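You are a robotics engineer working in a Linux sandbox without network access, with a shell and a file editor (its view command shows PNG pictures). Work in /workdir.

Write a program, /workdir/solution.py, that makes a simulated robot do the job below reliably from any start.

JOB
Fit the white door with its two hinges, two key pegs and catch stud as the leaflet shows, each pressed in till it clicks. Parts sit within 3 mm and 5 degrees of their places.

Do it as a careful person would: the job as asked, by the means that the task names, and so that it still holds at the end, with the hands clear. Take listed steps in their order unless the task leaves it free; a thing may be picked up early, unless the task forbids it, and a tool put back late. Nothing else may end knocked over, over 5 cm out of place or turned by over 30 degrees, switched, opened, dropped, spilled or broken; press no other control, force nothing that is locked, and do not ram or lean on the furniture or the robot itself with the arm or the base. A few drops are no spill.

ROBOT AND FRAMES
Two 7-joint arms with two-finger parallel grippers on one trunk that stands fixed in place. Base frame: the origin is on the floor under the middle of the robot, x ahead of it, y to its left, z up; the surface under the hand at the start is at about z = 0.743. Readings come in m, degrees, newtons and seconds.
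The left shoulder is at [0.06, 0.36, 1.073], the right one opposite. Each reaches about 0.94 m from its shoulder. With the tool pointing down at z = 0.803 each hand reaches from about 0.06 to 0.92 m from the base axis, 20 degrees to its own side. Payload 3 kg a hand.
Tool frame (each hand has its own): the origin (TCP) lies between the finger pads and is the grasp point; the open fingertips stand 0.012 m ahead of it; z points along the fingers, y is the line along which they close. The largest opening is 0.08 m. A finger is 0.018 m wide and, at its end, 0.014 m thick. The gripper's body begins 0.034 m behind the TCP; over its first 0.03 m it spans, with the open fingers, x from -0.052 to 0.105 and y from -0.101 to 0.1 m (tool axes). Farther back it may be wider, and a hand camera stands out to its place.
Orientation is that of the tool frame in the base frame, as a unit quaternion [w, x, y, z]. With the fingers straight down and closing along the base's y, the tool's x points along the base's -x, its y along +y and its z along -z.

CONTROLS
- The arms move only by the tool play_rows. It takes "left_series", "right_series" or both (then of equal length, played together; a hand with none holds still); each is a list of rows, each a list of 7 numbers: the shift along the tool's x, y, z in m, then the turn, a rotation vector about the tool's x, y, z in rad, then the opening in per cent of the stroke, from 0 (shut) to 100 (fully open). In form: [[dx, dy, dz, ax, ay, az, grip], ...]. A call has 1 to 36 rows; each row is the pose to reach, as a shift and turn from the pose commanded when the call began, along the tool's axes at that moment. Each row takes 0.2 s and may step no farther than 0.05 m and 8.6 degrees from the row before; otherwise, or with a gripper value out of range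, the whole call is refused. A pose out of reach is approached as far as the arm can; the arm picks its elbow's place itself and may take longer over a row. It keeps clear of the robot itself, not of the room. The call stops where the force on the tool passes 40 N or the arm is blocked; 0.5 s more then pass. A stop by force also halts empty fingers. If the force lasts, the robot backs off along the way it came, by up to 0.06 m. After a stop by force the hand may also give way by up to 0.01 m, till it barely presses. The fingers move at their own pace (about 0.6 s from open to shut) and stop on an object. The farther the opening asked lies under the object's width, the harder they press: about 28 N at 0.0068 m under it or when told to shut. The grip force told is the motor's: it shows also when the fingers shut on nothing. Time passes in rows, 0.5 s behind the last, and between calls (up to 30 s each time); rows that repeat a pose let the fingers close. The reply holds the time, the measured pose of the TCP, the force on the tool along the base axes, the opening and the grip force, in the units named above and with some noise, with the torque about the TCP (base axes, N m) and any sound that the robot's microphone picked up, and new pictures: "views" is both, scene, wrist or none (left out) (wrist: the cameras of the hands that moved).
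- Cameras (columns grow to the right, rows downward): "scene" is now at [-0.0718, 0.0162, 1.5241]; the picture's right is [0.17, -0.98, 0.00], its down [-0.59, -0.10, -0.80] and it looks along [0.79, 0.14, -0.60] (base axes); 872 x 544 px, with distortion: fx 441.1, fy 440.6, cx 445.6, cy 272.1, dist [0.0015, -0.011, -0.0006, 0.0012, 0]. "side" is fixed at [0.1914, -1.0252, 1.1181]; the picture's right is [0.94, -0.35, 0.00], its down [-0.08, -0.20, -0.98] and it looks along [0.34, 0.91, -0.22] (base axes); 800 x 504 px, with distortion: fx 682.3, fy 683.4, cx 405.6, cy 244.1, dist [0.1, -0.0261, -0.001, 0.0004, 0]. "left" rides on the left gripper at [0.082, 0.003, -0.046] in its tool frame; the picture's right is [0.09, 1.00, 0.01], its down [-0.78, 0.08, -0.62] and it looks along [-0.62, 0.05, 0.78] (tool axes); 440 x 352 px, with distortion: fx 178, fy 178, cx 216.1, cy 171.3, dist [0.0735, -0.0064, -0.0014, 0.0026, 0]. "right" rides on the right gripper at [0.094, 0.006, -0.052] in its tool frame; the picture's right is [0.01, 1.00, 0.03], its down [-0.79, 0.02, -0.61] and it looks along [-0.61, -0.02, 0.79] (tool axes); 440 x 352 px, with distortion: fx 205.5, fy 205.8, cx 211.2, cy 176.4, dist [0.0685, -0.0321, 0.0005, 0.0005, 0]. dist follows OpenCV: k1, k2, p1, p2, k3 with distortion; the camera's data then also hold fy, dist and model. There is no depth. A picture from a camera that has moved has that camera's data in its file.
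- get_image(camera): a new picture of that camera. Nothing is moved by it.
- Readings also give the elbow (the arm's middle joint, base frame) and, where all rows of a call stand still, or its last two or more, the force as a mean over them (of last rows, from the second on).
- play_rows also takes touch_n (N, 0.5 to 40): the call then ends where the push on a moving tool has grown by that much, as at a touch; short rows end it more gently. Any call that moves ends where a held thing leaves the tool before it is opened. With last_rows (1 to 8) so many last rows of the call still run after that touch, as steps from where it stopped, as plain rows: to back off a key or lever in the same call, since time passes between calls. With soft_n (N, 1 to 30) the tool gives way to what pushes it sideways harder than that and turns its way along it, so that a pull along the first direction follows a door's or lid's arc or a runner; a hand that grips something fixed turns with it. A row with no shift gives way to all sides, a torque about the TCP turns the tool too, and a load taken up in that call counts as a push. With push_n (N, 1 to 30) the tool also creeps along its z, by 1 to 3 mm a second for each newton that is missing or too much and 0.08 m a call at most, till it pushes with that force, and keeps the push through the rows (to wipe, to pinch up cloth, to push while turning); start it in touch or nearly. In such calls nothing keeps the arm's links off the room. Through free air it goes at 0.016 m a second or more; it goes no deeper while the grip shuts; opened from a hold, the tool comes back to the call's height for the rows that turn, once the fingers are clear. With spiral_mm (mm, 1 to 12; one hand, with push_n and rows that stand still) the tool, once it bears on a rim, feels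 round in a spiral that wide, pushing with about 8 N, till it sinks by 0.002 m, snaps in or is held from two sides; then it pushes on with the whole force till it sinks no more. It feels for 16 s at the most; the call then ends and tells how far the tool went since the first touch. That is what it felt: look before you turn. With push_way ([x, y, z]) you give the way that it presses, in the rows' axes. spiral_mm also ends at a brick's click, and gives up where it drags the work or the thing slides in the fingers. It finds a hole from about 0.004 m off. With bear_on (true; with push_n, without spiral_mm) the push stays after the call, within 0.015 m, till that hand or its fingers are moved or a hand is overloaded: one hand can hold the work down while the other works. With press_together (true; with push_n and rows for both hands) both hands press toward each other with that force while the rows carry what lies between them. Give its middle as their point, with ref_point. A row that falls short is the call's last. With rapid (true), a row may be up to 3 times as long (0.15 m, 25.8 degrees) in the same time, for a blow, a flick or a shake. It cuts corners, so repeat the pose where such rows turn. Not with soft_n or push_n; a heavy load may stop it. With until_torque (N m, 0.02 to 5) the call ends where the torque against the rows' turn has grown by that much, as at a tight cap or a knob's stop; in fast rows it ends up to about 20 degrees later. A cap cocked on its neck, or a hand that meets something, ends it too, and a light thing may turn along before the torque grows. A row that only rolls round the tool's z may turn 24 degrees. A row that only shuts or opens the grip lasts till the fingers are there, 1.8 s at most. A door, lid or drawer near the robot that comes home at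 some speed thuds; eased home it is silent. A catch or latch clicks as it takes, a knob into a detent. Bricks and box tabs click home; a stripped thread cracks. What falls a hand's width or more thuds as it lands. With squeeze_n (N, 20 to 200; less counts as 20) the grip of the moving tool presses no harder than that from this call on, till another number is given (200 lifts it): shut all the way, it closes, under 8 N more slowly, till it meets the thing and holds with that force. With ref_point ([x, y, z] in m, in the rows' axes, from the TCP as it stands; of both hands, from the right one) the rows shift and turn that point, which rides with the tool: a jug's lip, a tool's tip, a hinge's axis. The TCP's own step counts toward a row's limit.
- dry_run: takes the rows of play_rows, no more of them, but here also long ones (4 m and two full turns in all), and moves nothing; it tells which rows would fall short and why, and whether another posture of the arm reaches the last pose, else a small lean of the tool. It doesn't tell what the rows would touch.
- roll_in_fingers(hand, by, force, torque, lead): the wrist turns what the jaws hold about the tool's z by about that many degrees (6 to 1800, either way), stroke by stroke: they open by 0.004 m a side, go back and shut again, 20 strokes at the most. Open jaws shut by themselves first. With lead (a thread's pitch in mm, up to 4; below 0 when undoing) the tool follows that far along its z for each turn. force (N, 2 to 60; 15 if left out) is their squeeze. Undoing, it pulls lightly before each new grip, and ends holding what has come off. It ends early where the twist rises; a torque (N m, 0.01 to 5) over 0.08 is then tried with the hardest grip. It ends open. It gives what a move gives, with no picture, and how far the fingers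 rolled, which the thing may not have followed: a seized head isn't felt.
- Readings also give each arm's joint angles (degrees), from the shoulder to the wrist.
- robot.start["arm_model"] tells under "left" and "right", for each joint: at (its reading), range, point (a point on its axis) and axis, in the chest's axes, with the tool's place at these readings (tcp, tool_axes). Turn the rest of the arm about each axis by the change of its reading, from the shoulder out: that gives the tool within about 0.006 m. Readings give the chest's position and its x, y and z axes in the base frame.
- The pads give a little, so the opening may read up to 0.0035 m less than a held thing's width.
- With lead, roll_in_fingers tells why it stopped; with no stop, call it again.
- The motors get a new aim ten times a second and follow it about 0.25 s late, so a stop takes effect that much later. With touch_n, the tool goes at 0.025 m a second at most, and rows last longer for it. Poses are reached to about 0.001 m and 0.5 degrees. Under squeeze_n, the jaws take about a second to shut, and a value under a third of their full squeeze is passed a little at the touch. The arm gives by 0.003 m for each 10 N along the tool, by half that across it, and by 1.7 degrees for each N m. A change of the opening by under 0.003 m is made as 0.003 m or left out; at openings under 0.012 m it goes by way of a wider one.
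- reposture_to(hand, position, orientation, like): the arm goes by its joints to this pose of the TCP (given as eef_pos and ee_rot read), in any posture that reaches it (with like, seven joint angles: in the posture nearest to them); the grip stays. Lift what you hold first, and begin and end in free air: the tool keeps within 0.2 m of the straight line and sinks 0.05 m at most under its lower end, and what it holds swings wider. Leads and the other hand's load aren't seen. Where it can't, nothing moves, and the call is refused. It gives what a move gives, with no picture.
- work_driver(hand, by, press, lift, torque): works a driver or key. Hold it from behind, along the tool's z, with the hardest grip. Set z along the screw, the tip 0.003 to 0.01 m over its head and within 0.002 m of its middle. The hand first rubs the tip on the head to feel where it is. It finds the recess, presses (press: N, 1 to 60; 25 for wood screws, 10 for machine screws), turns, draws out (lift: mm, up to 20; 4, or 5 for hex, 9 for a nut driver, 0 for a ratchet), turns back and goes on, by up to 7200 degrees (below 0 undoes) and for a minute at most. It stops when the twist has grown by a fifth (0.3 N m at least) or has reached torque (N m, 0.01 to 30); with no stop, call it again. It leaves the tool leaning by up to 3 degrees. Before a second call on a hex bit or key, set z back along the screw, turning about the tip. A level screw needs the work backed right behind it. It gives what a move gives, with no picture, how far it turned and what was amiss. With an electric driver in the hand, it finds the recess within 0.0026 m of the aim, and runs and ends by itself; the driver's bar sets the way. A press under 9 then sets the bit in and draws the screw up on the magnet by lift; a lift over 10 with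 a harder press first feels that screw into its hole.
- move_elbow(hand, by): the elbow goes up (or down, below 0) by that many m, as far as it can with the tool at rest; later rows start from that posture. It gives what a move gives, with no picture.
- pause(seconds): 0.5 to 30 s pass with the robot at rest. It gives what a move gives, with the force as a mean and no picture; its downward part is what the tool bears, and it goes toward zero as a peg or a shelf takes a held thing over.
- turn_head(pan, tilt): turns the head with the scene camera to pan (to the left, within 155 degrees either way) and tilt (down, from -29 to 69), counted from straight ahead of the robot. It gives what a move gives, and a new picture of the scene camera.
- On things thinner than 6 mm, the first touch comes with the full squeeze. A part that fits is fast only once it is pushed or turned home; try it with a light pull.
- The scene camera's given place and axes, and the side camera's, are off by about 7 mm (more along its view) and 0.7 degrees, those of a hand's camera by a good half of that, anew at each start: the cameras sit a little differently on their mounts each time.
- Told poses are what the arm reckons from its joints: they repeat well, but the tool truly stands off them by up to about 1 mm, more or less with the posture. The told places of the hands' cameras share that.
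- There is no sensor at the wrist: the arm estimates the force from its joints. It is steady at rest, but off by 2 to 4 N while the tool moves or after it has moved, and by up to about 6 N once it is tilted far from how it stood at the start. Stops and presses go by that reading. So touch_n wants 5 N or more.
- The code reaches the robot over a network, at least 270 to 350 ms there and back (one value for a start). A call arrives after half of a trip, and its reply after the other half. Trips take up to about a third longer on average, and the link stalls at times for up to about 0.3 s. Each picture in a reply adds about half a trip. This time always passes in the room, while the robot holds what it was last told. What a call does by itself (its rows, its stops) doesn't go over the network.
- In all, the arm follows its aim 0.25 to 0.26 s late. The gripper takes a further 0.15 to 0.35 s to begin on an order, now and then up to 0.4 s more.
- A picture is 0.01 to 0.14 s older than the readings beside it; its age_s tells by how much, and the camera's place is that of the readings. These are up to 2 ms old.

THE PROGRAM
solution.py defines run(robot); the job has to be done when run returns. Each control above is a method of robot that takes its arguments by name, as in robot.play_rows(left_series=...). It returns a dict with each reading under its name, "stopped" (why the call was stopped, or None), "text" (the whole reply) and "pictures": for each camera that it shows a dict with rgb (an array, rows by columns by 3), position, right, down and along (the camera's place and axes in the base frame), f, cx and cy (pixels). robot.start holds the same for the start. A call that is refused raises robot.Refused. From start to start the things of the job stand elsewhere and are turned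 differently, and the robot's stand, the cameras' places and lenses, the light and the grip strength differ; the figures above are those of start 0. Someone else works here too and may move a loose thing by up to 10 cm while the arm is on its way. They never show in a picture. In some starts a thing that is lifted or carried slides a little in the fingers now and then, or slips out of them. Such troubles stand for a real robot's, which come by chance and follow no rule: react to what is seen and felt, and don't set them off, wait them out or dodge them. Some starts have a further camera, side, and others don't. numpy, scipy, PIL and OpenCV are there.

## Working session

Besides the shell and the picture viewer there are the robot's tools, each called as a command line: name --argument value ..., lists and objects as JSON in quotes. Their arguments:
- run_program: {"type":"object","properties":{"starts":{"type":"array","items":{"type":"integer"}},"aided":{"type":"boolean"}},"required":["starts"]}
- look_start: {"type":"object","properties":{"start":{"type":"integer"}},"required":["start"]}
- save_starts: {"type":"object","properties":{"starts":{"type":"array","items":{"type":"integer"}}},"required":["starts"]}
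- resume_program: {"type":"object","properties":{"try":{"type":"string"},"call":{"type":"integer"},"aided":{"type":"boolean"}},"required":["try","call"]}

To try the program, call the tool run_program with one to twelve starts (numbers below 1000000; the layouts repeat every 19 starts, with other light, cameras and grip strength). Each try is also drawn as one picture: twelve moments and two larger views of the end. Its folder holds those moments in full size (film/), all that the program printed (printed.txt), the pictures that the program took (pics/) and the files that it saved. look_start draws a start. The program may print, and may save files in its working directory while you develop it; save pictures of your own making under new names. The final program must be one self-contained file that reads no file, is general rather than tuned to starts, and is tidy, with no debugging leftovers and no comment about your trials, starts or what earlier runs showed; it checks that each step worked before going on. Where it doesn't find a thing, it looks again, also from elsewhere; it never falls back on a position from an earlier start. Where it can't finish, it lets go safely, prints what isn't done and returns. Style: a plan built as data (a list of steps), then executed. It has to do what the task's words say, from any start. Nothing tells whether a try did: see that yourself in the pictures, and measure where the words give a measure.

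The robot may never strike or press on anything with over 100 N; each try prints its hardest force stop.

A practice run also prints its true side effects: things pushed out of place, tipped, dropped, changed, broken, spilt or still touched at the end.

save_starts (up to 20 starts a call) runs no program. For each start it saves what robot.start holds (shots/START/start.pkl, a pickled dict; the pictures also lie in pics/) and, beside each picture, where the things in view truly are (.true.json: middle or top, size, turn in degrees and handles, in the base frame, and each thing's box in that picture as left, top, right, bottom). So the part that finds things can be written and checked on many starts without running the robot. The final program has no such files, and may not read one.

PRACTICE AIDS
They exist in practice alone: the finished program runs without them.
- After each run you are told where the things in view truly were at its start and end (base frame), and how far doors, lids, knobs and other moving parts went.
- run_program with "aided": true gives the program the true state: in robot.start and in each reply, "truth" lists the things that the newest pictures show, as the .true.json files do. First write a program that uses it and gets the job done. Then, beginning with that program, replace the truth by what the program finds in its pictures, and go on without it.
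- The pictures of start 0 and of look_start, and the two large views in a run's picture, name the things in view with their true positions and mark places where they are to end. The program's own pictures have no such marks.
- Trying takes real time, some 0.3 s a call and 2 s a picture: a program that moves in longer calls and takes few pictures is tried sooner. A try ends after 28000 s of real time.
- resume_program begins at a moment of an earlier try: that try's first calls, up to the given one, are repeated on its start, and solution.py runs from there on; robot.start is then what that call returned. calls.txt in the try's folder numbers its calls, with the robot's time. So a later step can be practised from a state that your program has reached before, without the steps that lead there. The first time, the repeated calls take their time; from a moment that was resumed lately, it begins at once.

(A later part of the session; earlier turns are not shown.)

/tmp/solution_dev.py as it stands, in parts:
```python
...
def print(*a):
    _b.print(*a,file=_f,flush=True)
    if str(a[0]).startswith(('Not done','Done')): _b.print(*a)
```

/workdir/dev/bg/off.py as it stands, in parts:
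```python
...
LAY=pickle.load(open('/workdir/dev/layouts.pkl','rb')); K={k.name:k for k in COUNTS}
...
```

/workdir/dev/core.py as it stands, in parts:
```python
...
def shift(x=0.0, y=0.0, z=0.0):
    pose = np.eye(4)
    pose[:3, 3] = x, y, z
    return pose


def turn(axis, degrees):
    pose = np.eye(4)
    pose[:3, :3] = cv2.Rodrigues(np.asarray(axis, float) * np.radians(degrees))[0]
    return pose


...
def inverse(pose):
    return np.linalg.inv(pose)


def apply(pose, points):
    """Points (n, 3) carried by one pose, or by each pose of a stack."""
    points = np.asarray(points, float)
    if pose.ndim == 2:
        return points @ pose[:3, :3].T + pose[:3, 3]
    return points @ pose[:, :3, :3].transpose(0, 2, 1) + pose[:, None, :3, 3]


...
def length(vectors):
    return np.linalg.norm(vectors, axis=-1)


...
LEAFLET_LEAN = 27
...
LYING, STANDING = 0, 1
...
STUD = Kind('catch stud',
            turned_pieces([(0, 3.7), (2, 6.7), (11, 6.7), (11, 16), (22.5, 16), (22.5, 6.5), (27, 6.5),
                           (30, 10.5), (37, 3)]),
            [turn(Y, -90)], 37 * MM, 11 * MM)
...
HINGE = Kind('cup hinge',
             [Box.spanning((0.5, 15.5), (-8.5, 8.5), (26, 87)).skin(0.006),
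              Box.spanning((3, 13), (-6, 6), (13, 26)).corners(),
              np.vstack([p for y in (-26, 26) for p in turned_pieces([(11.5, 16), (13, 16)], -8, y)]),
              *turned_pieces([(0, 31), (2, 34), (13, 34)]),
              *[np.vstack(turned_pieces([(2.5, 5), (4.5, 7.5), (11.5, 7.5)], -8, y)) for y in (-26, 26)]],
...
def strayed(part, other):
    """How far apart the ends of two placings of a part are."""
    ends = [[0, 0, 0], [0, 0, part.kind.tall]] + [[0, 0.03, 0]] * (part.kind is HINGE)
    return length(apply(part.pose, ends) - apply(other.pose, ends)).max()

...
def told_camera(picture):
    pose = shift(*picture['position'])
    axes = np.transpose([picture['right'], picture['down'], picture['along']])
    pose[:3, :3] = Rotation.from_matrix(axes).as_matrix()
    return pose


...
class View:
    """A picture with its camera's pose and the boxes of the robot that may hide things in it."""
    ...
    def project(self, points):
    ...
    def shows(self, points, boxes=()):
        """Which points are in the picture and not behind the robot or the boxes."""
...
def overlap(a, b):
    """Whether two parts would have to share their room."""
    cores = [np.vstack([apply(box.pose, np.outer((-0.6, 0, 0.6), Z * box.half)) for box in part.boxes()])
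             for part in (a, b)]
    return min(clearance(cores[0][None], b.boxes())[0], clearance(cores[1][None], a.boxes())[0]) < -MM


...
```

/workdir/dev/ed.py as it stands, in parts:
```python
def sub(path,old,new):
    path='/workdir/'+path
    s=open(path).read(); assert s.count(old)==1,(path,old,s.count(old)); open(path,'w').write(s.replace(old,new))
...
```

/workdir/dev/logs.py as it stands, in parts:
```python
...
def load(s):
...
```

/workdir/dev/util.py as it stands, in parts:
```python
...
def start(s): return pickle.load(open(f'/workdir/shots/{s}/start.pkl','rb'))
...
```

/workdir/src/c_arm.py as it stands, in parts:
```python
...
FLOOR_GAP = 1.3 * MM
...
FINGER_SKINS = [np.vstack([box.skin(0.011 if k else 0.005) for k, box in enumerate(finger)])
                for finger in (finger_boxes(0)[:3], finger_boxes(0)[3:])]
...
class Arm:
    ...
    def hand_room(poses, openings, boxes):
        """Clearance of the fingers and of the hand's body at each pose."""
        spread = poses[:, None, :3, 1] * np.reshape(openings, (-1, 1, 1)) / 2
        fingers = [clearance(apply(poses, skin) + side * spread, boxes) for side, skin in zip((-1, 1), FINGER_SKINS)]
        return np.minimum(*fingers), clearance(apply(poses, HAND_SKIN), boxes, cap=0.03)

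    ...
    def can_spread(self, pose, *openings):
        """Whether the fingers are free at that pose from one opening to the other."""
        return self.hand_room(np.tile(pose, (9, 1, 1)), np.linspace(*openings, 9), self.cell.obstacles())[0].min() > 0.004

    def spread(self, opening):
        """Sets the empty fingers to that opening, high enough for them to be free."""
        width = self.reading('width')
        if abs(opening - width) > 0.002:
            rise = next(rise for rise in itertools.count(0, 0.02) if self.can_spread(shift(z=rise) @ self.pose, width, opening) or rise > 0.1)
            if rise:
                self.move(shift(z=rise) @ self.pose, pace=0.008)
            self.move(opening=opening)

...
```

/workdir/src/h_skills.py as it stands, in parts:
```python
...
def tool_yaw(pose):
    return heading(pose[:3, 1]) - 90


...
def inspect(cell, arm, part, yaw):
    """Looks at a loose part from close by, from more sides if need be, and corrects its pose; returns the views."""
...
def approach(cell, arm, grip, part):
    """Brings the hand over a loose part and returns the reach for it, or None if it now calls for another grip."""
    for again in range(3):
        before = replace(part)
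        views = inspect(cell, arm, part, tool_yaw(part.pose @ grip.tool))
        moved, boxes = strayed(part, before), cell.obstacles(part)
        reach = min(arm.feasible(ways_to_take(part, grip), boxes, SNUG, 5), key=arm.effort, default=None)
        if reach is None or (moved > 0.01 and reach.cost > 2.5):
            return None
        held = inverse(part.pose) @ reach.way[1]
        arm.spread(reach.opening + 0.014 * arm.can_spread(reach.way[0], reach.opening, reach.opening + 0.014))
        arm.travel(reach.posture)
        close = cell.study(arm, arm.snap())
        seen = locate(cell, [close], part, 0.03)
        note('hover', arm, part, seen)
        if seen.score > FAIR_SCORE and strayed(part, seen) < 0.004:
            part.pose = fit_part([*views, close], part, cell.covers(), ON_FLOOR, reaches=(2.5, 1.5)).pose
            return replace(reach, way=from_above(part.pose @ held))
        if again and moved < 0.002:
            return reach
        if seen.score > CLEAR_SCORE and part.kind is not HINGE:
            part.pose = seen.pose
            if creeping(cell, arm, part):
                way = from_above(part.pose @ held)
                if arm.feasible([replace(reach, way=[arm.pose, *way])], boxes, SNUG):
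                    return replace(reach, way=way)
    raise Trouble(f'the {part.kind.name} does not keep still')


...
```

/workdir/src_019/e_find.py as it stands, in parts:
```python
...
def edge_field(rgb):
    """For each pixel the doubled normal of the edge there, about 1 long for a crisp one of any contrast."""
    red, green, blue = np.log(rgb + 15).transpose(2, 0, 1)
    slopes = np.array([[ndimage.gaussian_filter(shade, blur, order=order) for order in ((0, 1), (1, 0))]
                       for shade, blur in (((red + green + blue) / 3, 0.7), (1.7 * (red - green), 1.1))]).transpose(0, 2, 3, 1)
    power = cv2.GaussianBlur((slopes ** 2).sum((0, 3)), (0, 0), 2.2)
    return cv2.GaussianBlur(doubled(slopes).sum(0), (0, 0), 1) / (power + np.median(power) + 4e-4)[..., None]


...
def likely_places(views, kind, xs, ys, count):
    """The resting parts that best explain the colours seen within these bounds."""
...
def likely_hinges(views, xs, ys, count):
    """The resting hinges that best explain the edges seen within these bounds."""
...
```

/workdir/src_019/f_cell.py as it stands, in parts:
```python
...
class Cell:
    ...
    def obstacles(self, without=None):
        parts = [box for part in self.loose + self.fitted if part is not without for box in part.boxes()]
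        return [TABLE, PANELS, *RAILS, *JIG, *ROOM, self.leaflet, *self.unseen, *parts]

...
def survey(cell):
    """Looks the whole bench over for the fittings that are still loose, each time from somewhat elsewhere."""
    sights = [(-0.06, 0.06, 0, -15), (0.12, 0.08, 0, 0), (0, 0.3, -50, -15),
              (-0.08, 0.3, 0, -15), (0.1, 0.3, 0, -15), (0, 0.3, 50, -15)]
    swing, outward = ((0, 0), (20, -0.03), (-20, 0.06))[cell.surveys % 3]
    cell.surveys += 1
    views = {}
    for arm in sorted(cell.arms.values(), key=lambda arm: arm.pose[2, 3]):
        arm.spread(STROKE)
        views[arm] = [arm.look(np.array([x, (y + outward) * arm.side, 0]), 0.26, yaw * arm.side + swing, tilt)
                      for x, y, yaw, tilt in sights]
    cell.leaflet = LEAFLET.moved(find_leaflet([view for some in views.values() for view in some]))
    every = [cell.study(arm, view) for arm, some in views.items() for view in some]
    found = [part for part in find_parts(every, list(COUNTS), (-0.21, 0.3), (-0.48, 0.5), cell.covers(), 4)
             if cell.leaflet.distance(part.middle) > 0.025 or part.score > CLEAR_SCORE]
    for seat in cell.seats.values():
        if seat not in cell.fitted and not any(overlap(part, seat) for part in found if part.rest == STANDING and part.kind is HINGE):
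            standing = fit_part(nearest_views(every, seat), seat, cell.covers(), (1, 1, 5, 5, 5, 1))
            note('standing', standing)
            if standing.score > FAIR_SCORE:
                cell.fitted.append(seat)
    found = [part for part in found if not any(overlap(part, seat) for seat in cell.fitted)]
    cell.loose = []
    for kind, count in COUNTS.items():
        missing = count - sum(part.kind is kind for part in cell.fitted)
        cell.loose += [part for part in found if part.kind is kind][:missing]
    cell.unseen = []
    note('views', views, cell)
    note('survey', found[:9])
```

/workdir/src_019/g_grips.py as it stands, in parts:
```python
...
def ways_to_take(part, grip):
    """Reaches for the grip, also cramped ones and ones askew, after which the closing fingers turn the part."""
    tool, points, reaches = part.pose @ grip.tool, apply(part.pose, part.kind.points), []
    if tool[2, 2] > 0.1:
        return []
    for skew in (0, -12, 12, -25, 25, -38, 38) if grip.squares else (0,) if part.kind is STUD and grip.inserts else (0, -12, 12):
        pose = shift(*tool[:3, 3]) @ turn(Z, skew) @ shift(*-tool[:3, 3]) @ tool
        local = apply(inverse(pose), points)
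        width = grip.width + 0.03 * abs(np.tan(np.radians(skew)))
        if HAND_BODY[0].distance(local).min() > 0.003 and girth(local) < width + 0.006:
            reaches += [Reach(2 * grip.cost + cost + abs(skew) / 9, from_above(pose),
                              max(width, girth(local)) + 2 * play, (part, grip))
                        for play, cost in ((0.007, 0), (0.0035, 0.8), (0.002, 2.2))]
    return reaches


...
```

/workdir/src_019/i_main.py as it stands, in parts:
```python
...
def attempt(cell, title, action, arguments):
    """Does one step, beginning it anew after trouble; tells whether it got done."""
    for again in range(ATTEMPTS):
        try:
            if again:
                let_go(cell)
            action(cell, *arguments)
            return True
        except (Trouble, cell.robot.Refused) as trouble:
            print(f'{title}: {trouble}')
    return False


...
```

```bash
cd /workdir && sed -n '/ 231 RESULT/,$p' runs/020_start107/notes.txt | cut -c1-190; echo; sed -n '/ 241 RESULT/,$p' runs/020_start101/notes.txt | cut -c1-190
```

```text
 231 RESULT cup hinge True true[0.9 0.4 0.7] dtilt 0
 232 plan l:w17z72a87/0->inge1(-35,-95,180) l:w17z64a-0/0->inge0(102,130,0)
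 238 look l inge0(-1,386,106)0.82 d[-0.  -0.4 -0. ] r[ 0.2 -0.  -0. ] true[-0.4 -1.3 -0.3] dtilt 0 w 0.0796
 241 hover l inge0(-1,385,106)0.76 d[0.2 0.2 1. ] r[ 0.1 -0.  -0. ] true[-0.4 -0.9 -0.3] dtilt 0 w 0.0448
 245 shut l 0.017 F [-0.  0.  1.] w 0.0176 
 248 !! reposture_to stopped (left hand): the held thing left the tool
fit the left hinge: the cup hinge has slipped out of the fingers
 275 standing inge0(102,129,0)0.14
 275 survey inge2(-56,268,111)0.69 inge0(40,-262,-2)0.22 inge1(-68,226,82)0.21
 275 plan l:w17z72a-87/0->inge1(-35,-95,0) l:w17z64a-0/0->inge0(102,130,0)
 278 look l inge2(-56,268,111)0.83 d[ 0.   0.2 -0.6] r[ 0. -0.  0.] true[-0.2  1.5 -0.3] dtilt 0 w 0.0796
 281 hover l inge2(-56,268,111)0.75 d[-0.   0.   0.3] r[-0.1  0.  -0. ] true[-0.2  1.3  0.3] dtilt 0 w 0.0448
 285 shut l 0.017 F [ 0. -0.  2.] w 0.0176 
 294 down l [ 0.3  0.1 -0.6] F [ 1. -2.  2.] w 0.0176 stopped in row 13 (left hand): touch
 303 hole left [ 0.3 -0.2]
 305 look l inge1(-34,-95,-0)0.75 d[0.9 0.3 0. ] r[ 0.   0.  -0.3] true[0.9 0.  0.2] dtilt 0 w 0.0796
 308 hover l inge1(-34,-95,-0)0.61 d[0.1 0.1 0. ] r[0. 0. 0.] true[-0.  -0.3  0.2] dtilt 0 w 0.0448
 312 shut l 0.017 F [-0.  0.  0.] w 0.018 
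 313 !! play_rows stopped in row 6 (left hand): the held thing left the tool
fit the left hinge: the cup hinge has slipped out of the fingers
 339 standing inge0(105,129,-0)0.10
 339 survey inge2(40,-120,163)0.44
 339 plan l:w17z57a-102/0->inge2(0,89,-90) l:w17z72a-72/0->inge1(-35,-95,0) l:w17z64a-15/0->inge0(103,130,0)
 342 look l inge2(40,-120,164)0.80 d[ 0.  -0.6  0.4] r[-1.  -0.   0.1] true[-0.1 -0.5  1.3] dtilt -1 w 0.08
 345 hover l inge2(41,-120,164)0.77 d[0.  0.2 0.7] r[ 0.4 -0.  -0. ] true[-0.1  0.1  0.9] dtilt -1 w 0.0376
 349 shut l 0.017 F [-1.  2.  6.] w 0.0176 
 356 down l [ 0.2 -0.3  0.5] F [-1.  1.  1.] w 0.0176 stopped in row 11 (left hand): touch
 362 look l inge2(0,89,-90)0.76 d[ 0.  -0.4 -0. ] r[ 0.2 -0.   0. ] true[-0.2 -1.2  0. ] dtilt 0 w 0.08
 365 hover l inge2(1,87,-90)0.62 d[ 0.  -0.3 -1.6] r[ 0. -0.  0.] true[-0.2 -0.8  0.1] dtilt 0 w 0.0448
 369 shut l 0.017 F [-1.  1.  0.] w 0.0176 
 376 down l [ 0.1  0.2 -0.4] F [-0. -0.  1.] w 0.0176 stopped in row 14 (left hand): touch
 385 hole left [ 0.5 -0.4]
 387 look l inge1(-35,-95,0)0.75 d[0.4 0.3 0. ] r[0. 0. 0.] true[1.1 1.  0.2] dtilt 0 w 0.0796
 390 hover l inge1(-35,-94,-0)0.65 d[-0.7  0.5  0. ] r[ 0.   0.  -0.1] true[0.7 0.8 0.2] dtilt 0 w 0.0448
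 394 shut l 0.017 F [-1. -0.  1.] w 0.018 
 402 entered l [0.1 0.1 1.9] 0.009641 F [-0.  0.  1.] w 0.018 stopped in row 18 (left hand): touch
 403 push l 12 F [ 1. -0. 12.] w 0.018 
 404 push l 18 F [ 1. -0. 17.] w 0.018 
 405 push l 24 F [ 2.  0. 24.] w 0.018 heard: snap
 405 inserted l [-0.8  0.3  0.5] 0.01104 F [ 2.  0. 24.] w 0.018 heard: snap
 407 RESULT cup hinge True true[0.3 1.  0.7] dtilt 0
Done: all five fittings have clicked home.
cpu 143

 241 RESULT cup hinge True true[-0.2 -0.9  0. ] dtilt 0
 242 plan l:w17z72a57/0->inge1(-35,95,90) l:w17z64a-28/0->inge0(102,130,0)
 251 look l inge0(120,322,46)0.74 d[-0.  -0.6 -0.1] r[-0.3 -0.   0.1] true[-1.1  1.  -0.8] dtilt 0 w 0.0801
 254 hover l inge0(121,321,46)0.87 d[ 0.  -0.8  0.2] r[ 0. -0. -0.] true[-1.1  1.6 -0.8] dtilt 0 w 0.0451
 258 shut l 0.017 F [-2.  1.  2.] w 0.018 
 259 !! play_rows stopped in row 6 (left hand): the held thing left the tool
fit the left hinge: the cup hinge has slipped out of the fingers
 287 standing inge0(102,130,-0)
 287 survey inge0(119,319,47)0.76
 287 plan l:w17z57a72/0->inge1(-35,95,90) l:w17z64a-28/0->inge0(102,130,0)
 290 look l inge0(119,319,47)0.85 d[ 0.1 -0.5  0.6] r[-0.7 -0.   0.1] true[-1.1  0.5 -0.9] dtilt 0 w 0.0794
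 293 hover l inge0(118,318,47)0.81 d[0.2 0.1 0.7] r[ 0.5 -0.  -0.1] true[-1.2  1.  -1.5] dtilt 0 w 0.0444
 297 shut l 0.017 F [1. 1. 2.] w 0.018 
 304 down l [-0.  -0.4  0.5] F [-0.  0. -1.] w 0.018 stopped in row 11 (left hand): touch
 313 hole left [-0.5 -0.5]
 315 look l inge1(-35,95,89)0.73 d[ 0.5 -0.   0. ] r[ 0.   0.  -0.6] true[ 0.5  0.4 -0.4] dtilt 0 w 0.0801
 318 hover l inge1(-35,94,90)0.77 d[-1.  -0.3  0. ] r[0.  0.  0.7] true[ 0.   0.4 -0.4] dtilt 0 w 0.0451
 322 shut l 0.017 F [-0.  2.  2.] w 0.018 
 328 entered l [ 0.4 -0.2  3. ] 0.008512 F [1. 0. 0.] w 0.018 stopped in row 13 (left hand): touch
 329 push l 12 F [ 4. -0. 10.] w 0.018 
 330 push l 18 F [13. -1. 14.] w 0.018 heard: snap
 330 inserted l [ 0.5 -0.6  0.8] 0.01071 F [13. -1. 14.] w 0.018 heard: snap
 332 RESULT cup hinge True true[-0.5  1.8  0.1] dtilt 0
Done: all five fittings have clicked home.
cpu 104
```

```bash
cd /workdir && cat > /tmp/e1.py <<'E'
from ed import *
sub('src/h_skills.py','''    for again in range(3):
        before = replace(part)
        views = inspect(cell, arm, part, tool_yaw(part.pose @ grip.tool))
        moved, boxes = strayed(part, before), cell.obstacles(part)
''','''    before, boxes = replace(part), cell.obstacles(part)
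    for again in range(3):
        views = inspect(cell, arm, part, tool_yaw(part.pose @ grip.tool))
        moved, before = strayed(part, before), replace(part)
''')
sub('src/c_arm.py','''            rise = next(rise for rise in itertools.count(0, 0.02) if self.can_spread(shift(z=rise) @ self.pose, width, opening) or rise > 0.1)
''','''            rise = 0
            while rise < 0.11 and not self.can_spread(shift(z=rise) @ self.pose, width, opening):
                rise += 0.02
''')
sub('src/g_grips.py','''    for skew in (0, -12, 12, -25, 25, -38, 38) if grip.squares else (0,) if part.kind is STUD and grip.inserts else (0, -12, 12):
''','''    skews = 7 if grip.squares else 1 if part.kind is STUD and grip.inserts else 3
    for skew in (0, -12, 12, -25, 25, -38, 38)[:skews]:
''')
sub('src/f_cell.py','''    for seat in cell.seats.values():
        if seat not in cell.fitted and not any(overlap(part, seat) for part in found if part.rest == STANDING and part.kind is HINGE):
''','''    upright_hinges = [part for part in found if part.kind is HINGE and part.rest == STANDING]
    for seat in cell.seats.values():
        if seat not in cell.fitted and not any(overlap(part, seat) for part in upright_hinges):
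''')
E
cd dev && PYTHONPATH=.:$PYTHONPATH python /tmp/e1.py; cd ..; cat src/d_view.py; sed -n 106,128p src/c_arm.py; awk 'length>120 {print FILENAME": "FNR": "length": "$0}' src/*.py
```

```text
# ---------------------------------------------------------------- pictures

def told_camera(picture):
    pose = shift(*picture['position'])
    axes = np.transpose([picture['right'], picture['down'], picture['along']])
    pose[:3, :3] = Rotation.from_matrix(axes).as_matrix()
    return pose


def sample(image, pixels, border=cv2.BORDER_REPLICATE):
    grid = np.asarray(pixels, np.float32)
    flat = grid.reshape(-1, grid.shape[-2], 2)
    return cv2.remap(image, flat, None, cv2.INTER_LINEAR, borderMode=border).reshape(grid.shape[:-1] + image.shape[2:])


class View:
    """A picture with its camera's pose and the boxes of the robot that may hide things in it."""

    def __init__(self, picture, pose, screens=()):
        self.picture, self.pose, self.screens = picture, pose, screens
        self.rgb = np.asarray(picture['rgb'], np.float32)
        self.grey = self.rgb.mean(2)
        self.size = np.array(self.grey.shape[::-1])
        self.focus = np.array([picture['f'], picture.get('fy', picture['f'])])
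        self.centre = np.array([picture['cx'], picture['cy']])
        self.dist = np.array(picture.get('dist', np.zeros(5)), float)

    @property
    def eye(self):
        return self.pose[:3, 3]

    def project(self, points):
        local = (np.asarray(points) - self.eye) @ self.pose[:3, :3]
        flat = local[..., :2] / np.maximum(local[..., 2:], 1e-3)
        x, y = flat[..., 0], flat[..., 1]
        k1, k2, p1, p2, k3 = self.dist
        r2 = x * x + y * y
        near = r2 < 3.3
        r2 = r2 * near
        gain = 1 + r2 * (k1 + r2 * (k2 + r2 * k3)) + 2 * near * (p1 * y + p2 * x)
        return np.stack([x * gain + p2 * r2, y * gain + p1 * r2], -1) * self.focus + self.centre

    def rays(self, pixels):
        flat = ((np.asarray(pixels, float) - self.centre) / self.focus).reshape(-1, 1, 2)
        flat = cv2.undistortPoints(flat, np.eye(3), self.dist).reshape(np.shape(pixels))
        return flat @ self.pose[:3, :2].T + self.pose[:3, 2]

    def on_level(self, pixels, z):
        rays = self.rays(pixels)
        return self.eye + rays * ((z - self.eye[2]) / np.minimum(rays[..., 2:], -1e-3))

    def shows(self, points, boxes=()):
        """Which points are in the picture and not behind the robot or the boxes."""
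        pixels = self.project(points)
        seen = ((pixels > 3) & (pixels < self.size - 4)).all(-1)
        for box in (*self.screens, *boxes):
            seen &= ~box.hides(self.eye, points)
        return seen


def level_grid(xs, ys, z, cell):
    x, y = np.meshgrid(np.arange(*xs, cell), np.arange(*ys, cell), indexing='ij')
    return np.stack([x, y, np.full_like(x, z)], -1)


# ---------------------------------------------------------------- finding the door

def spot_door(view, height):
    """The door's rough pose in the view's frame and how well it matches, for a table at that height."""
    cell = 0.004
    grid = level_grid((0.2, 1.3), (-0.8, 0.8), height + DOOR_TOP, cell)
    white = np.sqrt(sample(view.rgb.min(2), view.project(grid)))
    patch = level_grid((-0.22, 0.221), (-0.28, 0.281), 0, cell)

    def detail(image):
        return cv2.GaussianBlur(image, (0, 0), 1) - cv2.GaussianBlur(image, (0, 0), 4)

    seen, best = detail(white), (-1, None)
    for yaw, scale in itertools.product(range(-36, 37, 2), (0.98, 1.02)):
        local = apply(turn(Z, -yaw), patch) * scale
        drawing = (DOOR.distance(local + MM * Z) < 0).astype(np.float32)
        for x, y, bore in HOLES:
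            drawing[length(local[..., :2] - (x, y)) < bore / 2] = 0
        match = cv2.matchTemplate(seen, detail(drawing), cv2.TM_CCOEFF_NORMED)
        i, j = np.unravel_index(match.argmax(), match.shape)
        if match[i, j] > best[0]:
            middle = grid[i, j] - patch[0, 0]
            best = match[i, j], shift(*middle[:2], height) @ turn(Z, yaw)
    return best


def hole_rim(hole, grow=0.0, count=24):
    angles = np.linspace(0, 2 * np.pi, count, endpoint=False)
    ring = np.stack([np.cos(angles), np.sin(angles), 0 * angles], 1)
    return np.array([hole[0], hole[1], DOOR_TOP]) + ring * (hole[2] / 2 + grow)


def find_holes(view, slack):
    """The door's open holes in the view, as pairs of bench point and pixel."""
    cell = MM
    grid = level_grid((-0.16, 0.16), (-0.24, 0.24), DOOR_TOP, cell)
    flat = sample(view.grey, view.project(grid))
    dark = 1 - flat / np.maximum(cv2.morphologyEx(flat, cv2.MORPH_CLOSE, np.ones((45, 45))), 1)
    shown = [hole for hole in HOLES if view.shows(hole_rim(hole, 0.005)).all()]
    if len(shown) < 2:
        return []
    pattern = np.zeros_like(dark)
    for x, y, bore in shown:
        out = length(grid[..., :2] - (x, y)) - bore / 2
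        for zone, sign in (((out < 0) & (out > -0.006), 1), ((out > 0) & (out < 0.004), -1)):
            pattern[zone] += sign / zone.sum()
    pad = int(slack / cell)
    match = cv2.matchTemplate(np.pad(dark, pad), pattern, cv2.TM_CCORR)
    offset = (np.array(np.unravel_index(match.argmax(), match.shape)) - pad) * cell
    pairs = []
    for hole in shown:
        centre = hole_centre(view, hole + np.r_[offset, 0])
        if centre is not None:
            pairs.append((np.r_[hole[:2], DOOR_TOP], view.project(np.r_[centre, DOOR_TOP])))
    return pairs


def hole_centre(view, hole):
    """Where on the door's top the view shows the middle of a hole that is expected near there."""
    hole, bore = np.array(hole), hole[2]
    for reach in (0.004, 0.003, 0.0025):
        steps = np.linspace(-reach, reach, 33)
        spokes = np.stack([hole_rim(hole, max(s, -hole[2] / 2)) for s in steps], 1)
        shades = sample(view.grey, view.project(spokes))
        inner, outer = shades.min(1), np.median(shades.max(1))
        if np.median(inner) > 0.72 * outer:
            return None
        level = (outer + np.minimum(shades[:, 5], np.median(inner) * 1.3))[:, None] / 2
        past = (shades > level) & (np.arange(33) > shades.argmin(1)[:, None].clip(0, 16))
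        k = past.argmax(1).clip(1, 32)
        rows = np.arange(len(k))
        share = ((level[:, 0] - shades[rows, k - 1]) / (shades[rows, k] - shades[rows, k - 1] + 1e-6)).clip(0, 1)
        rim = (spokes[rows, k - 1] + share[:, None] * (spokes[rows, k] - spokes[rows, k - 1]))[:, :2]
        fit = least_squares(lambda h: (length(rim - h[:2] * MM) - h[2] * MM / 2) / MM, hole / MM,
                            loss='cauchy', f_scale=0.4)
        hole = fit.x * MM
    round_enough = np.quantile(np.abs(fit.fun), 0.85) < 0.6 and abs(hole[2] - bore) < 0.0015 + 0.05 * bore
    return hole[:2] if round_enough else None


def calibrate(views, bench, trust=(4, 0.5), height_doubt=30):
    """Fits the bench's pose and the error of the camera's mounting to the holes in the views.

    Returns both poses, the number of holes used and their misfit in pixels.
    """
    told, before = [told_camera(view.picture) for view in views], [view.pose for view in views]
    values = np.zeros(10)

    def place(values):
        frame, fix = bench @ nudge([*values[:3], 0, 0, values[3]]), nudge(values[4:])
        for view, camera in zip(views, told):
            view.pose = inverse(frame) @ camera @ fix
        return frame, fix

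    def misfit(values):
        place(values)
        errors = [(view.project([p for p, _ in pairs]) - [q for _, q in pairs]).ravel() / 0.3
                  for view, pairs in zip(views, found) if pairs]
        return np.concatenate([*errors, values[:4] / (30, 30, height_doubt, 30), values[4:] / np.repeat(trust, 3)])

    for slack in (0.03, 0.006):
        place(values)
        found = [find_holes(view, slack) for view in views]
        values = least_squares(misfit, values, loss='soft_l1', f_scale=2).x
    errors = misfit(values)[:-10] * 0.3
    for view, was in zip(views, before):
        view.screens = [box.moved(view.pose @ inverse(was)) for box in view.screens]
    return *place(values), len(errors) // 2, np.quantile(np.abs(errors), 0.8) if len(errors) else np.inf

    @property
    def shoulder(self):
        return apply(inverse(self.bench) @ self.chest, self.points[0])

    # kinematics

    def chain(self, joints):
        """For each posture the tool's pose, and a point and the axis of each joint."""
        angles = np.radians(np.atleast_2d(joints) - self.at)[..., None, None]
        turns = np.eye(3) + np.sin(angles) * self.spin + (1 - np.cos(angles)) * (self.spin @ self.spin)
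        root = inverse(self.bench) @ self.chest
        count = len(angles)
        rotation, offset = np.tile(root[:3, :3], (count, 1, 1)), np.tile(root[:3, 3], (count, 1))
        points, axes = np.empty((2, count, 7, 3))
        for j in range(7):
            points[:, j], axes[:, j] = rotation @ self.points[j] + offset, rotation @ self.axes[j]
            rotation = rotation @ turns[:, j]
            offset = points[:, j] - rotation @ self.points[j]
        poses = np.tile(np.eye(4), (count, 1, 1))
        poses[:, :3, :3], poses[:, :3, 3] = rotation, offset
        return poses @ self.tool, points, axes

    def solve(self, goals, joints, rounds=12, swivel=None):
src/c_arm.py: 276: 121:                 poses[:, :3, 3] = first + np.outer(shares, last - first) + (-back, -0.6 * back * (self.side > 0), height)
src/c_arm.py: 333: 122:         return self.hand_room(np.tile(pose, (9, 1, 1)), np.linspace(*openings, 9), self.cell.obstacles())[0].min() > 0.004
src/e_find.py: 68: 127:                        for shade, blur in (((red + green + blue) / 3, 0.7), (1.7 * (red - green), 1.1))]).transpose(0, 2, 3, 1)
src/e_find.py: 247: 123:                 cells = np.c_[nearness.argmax(1), (apply(placed, edges[:, :3]) / cell).round().astype(int) + (pad, pad, 0)]
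src/e_find.py: 265: 123:     return sorted((view for view in views if view.shows(part.middle)), key=lambda view: length(view.eye - part.middle))[:5]
src/e_find.py: 272: 121:         for guess in likely_hinges(views, xs, ys, count) if kind is HINGE else likely_places(views, kind, xs, ys, count):
src/e_find.py: 283: 121:                         fits.append(replace(leaning, score=min(leaning.score - doubt - 0.06, 0.42 + leaning.score / 10)))
src/e_find.py: 311: 123:     for counts, steps in (((11, 5, 6), (0.01, 0.04, 3)), ((2, 5, 2), (0.004, 0.008, 1)), ((2, 2, 2), (0.001, 0.003, 0.3))):
src/g_grips.py: 100: 121:         spots += [(x, y, yaw, STANDING, 0) for x in (-0.035, 0.02) for y in (-0.095, 0.095) for yaw in range(0, 360, 30)]
src/g_grips.py: 153: 121:         tools.append(shift(z=floor + FLOOR_GAP + high * (top - floor) - apply(tool, FINGER_SKINS[0])[:, 2].min()) @ tool)
```

```bash
cd /workdir && cat > /tmp/e1.py <<'E'
from ed import *
sub('src/c_arm.py','''                poses[:, :3, 3] = first + np.outer(shares, last - first) + (-back, -0.6 * back * (self.side > 0), height)
''','''                detour = -back, -0.6 * back * (self.side > 0), height
                poses[:, :3, 3] = first + np.outer(shares, last - first) + detour
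''')
sub('src/c_arm.py','''        return self.hand_room(np.tile(pose, (9, 1, 1)), np.linspace(*openings, 9), self.cell.obstacles())[0].min() > 0.004
''','''        fingers, _ = self.hand_room(np.tile(pose, (9, 1, 1)), np.linspace(*openings, 9), self.cell.obstacles())
        return fingers.min() > 0.004
''')
sub('src/e_find.py','''    slopes = np.array([[ndimage.gaussian_filter(shade, blur, order=order) for order in ((0, 1), (1, 0))]
                       for shade, blur in (((red + green + blue) / 3, 0.7), (1.7 * (red - green), 1.1))]).transpose(0, 2, 3, 1)
''','''    shades = ((red + green + blue) / 3, 0.7), (1.7 * (red - green), 1.1)
    slopes = np.array([[ndimage.gaussian_filter(shade, blur, order=order) for order in ((0, 1), (1, 0))]
                       for shade, blur in shades]).transpose(0, 2, 3, 1)
''')
sub('src/e_find.py','''                cells = np.c_[nearness.argmax(1), (apply(placed, edges[:, :3]) / cell).round().astype(int) + (pad, pad, 0)]
                cells = cells[nearness.max(1) > 0.85]
''','''                cells = (apply(placed, edges[:, :3]) / cell).round().astype(int) + (pad, pad, 0)
                cells = np.c_[nearness.argmax(1), cells][nearness.max(1) > 0.85]
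''')
sub('src/e_find.py','''    return sorted((view for view in views if view.shows(part.middle)), key=lambda view: length(view.eye - part.middle))[:5]
''','''    showing = [view for view in views if view.shows(part.middle)]
    return sorted(showing, key=lambda view: length(view.eye - part.middle))[:5]
''')
sub('src/e_find.py','''        for guess in likely_hinges(views, xs, ys, count) if kind is HINGE else likely_places(views, kind, xs, ys, count):
''','''        guesses = likely_hinges(views, xs, ys, count) if kind is HINGE else likely_places(views, kind, xs, ys, count)
        for guess in guesses:
''')
sub('src/e_find.py','''                        fits.append(replace(leaning, score=min(leaning.score - doubt - 0.06, 0.42 + leaning.score / 10)))
''','''                        score = min(leaning.score - doubt - 0.06, 0.42 + leaning.score / 10)
                        fits.append(replace(leaning, score=score))
''')
sub('src/e_find.py','''    for counts, steps in (((11, 5, 6), (0.01, 0.04, 3)), ((2, 5, 2), (0.004, 0.008, 1)), ((2, 2, 2), (0.001, 0.003, 0.3))):
''','''    for counts, steps in (((11, 5, 6), (0.01, 0.04, 3)), ((2, 5, 2), (0.004, 0.008, 1)),
                          ((2, 2, 2), (0.001, 0.003, 0.3))):
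''')
sub('src/g_grips.py','''        spots += [(x, y, yaw, STANDING, 0) for x in (-0.035, 0.02) for y in (-0.095, 0.095) for yaw in range(0, 360, 30)]
''','''        spots += [(x, y, yaw, STANDING, 0) for x in (-0.035, 0.02) for y in (-0.095, 0.095)
                  for yaw in range(0, 360, 30)]
''')
sub('src/g_grips.py','''        tools.append(shift(z=floor + FLOOR_GAP + high * (top - floor) - apply(tool, FINGER_SKINS[0])[:, 2].min()) @ tool)
''','''        tip = apply(tool, FINGER_SKINS[0])[:, 2].min()
        tools.append(shift(z=floor + FLOOR_GAP + high * (top - floor) - tip) @ tool)
''')
sub('src/i_main.py','''        except (Trouble, cell.robot.Refused) as trouble:''','''        except (Trouble, cell.robot.Refused, np.linalg.LinAlgError, cv2.error) as trouble:''')
E
cd dev && PYTHONPATH=.:$PYTHONPATH python /tmp/e1.py; cd ..
cat > dev/final.sh <<'E'
#!/bin/bash
cd /workdir
cat src/[a-i]_*.py | grep -vE '^\s*note\(' | python -c "
import sys,re
s=sys.stdin.read()
s=re.sub(r'\n+(# -{20,})',r'\n\n\n\1',s)
sys.stdout.write(s.rstrip()+'\n')" > ${1:-solution.py}
python - ${1:-solution.py} <<'X'
import ast,sys,re,collections
s=open(sys.argv[1]).read(); t=ast.parse(s)
words=collections.Counter(re.findall(r'\w+',s))
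for n in ast.walk(t):
    names=[n.name] if isinstance(n,(ast.FunctionDef,ast.ClassDef)) else [n.id] if isinstance(n,ast.Name) and isinstance(n.ctx,ast.Store) else [n.attr] if isinstance(n,ast.Attribute) and isinstance(n.ctx,ast.Store) else []
    for x in names:
        if words[x]<2 and not x.startswith('_'): print('unused',x)
    if isinstance(n,ast.FunctionDef):
        loads={m.id for m in ast.walk(n) if isinstance(m,ast.Name) and isinstance(m.ctx,ast.Load)}
        for x in {m.id for m in ast.walk(n) if isinstance(m,ast.Name) and isinstance(m.ctx,ast.Store)}|{a.arg for a in n.args.args}:
            if x not in loads and x not in('_','self'): print('unused local',n.name,x)
print(len(s.split('\n')),'lines, longest',max(map(len,s.split('\n'))))
X
E
chmod +x dev/final.sh; dev/final.sh /tmp/final.py; dev/build.sh
cat > /tmp/a.py <<'E'
from off import *
ims=[]
for s in range(19):
    st=pickle.load(open(f'/workdir/shots/{s}/start.pkl','rb')); L=LAY[s]
    p=st['pictures']['scene']; v=View(p,inverse(L['bench'])@told_camera(p))
    y,z=np.meshgrid(np.linspace(0.23,-0.23,360),np.linspace(0.32,-0.02,266))
    pts=apply(L['leaflet']@turn(Y,LEAFLET_LEAN),np.stack([0*y,y,z],-1).reshape(-1,3)).reshape(266,360,3)
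    ims.append(cv2.remap(np.ascontiguousarray(p['rgb'][...,::-1]),v.project(pts).astype(np.float32),None,cv2.INTER_CUBIC))
ims.append(ims[0]*0)
cv2.imwrite('/tmp/a.png',np.vstack([np.hstack(ims[i:i+5]) for i in range(0,20,5)]))
E
cd dev; PYTHONPATH=.:$PYTHONPATH python /tmp/a.py
```

```text
1819 lines, longest 120
```

View /tmp/a.png

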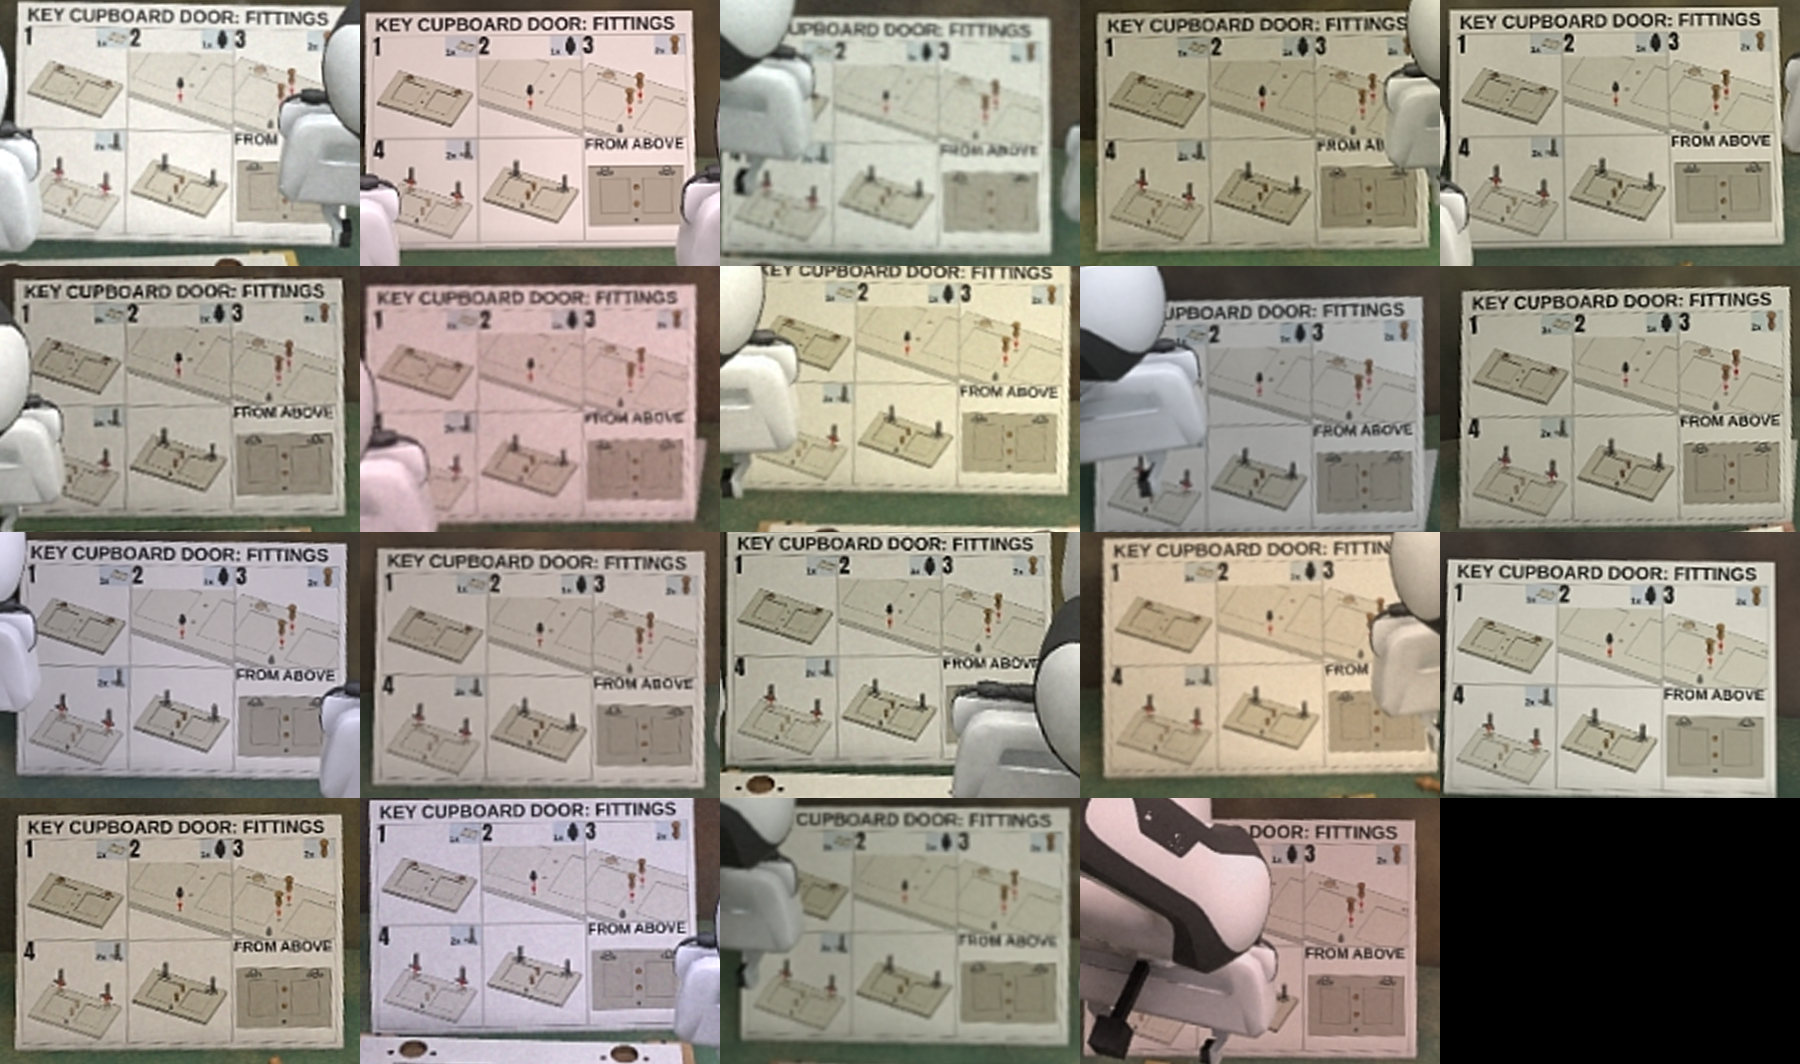

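```bash
cd /workdir && pkill -f "fake.py 57"; dev/final.sh && grep -cE "note\(|truth|pickle|open\(" solution.py; cp -r src src_025
```

```text
1819 lines, longest 120
0
```

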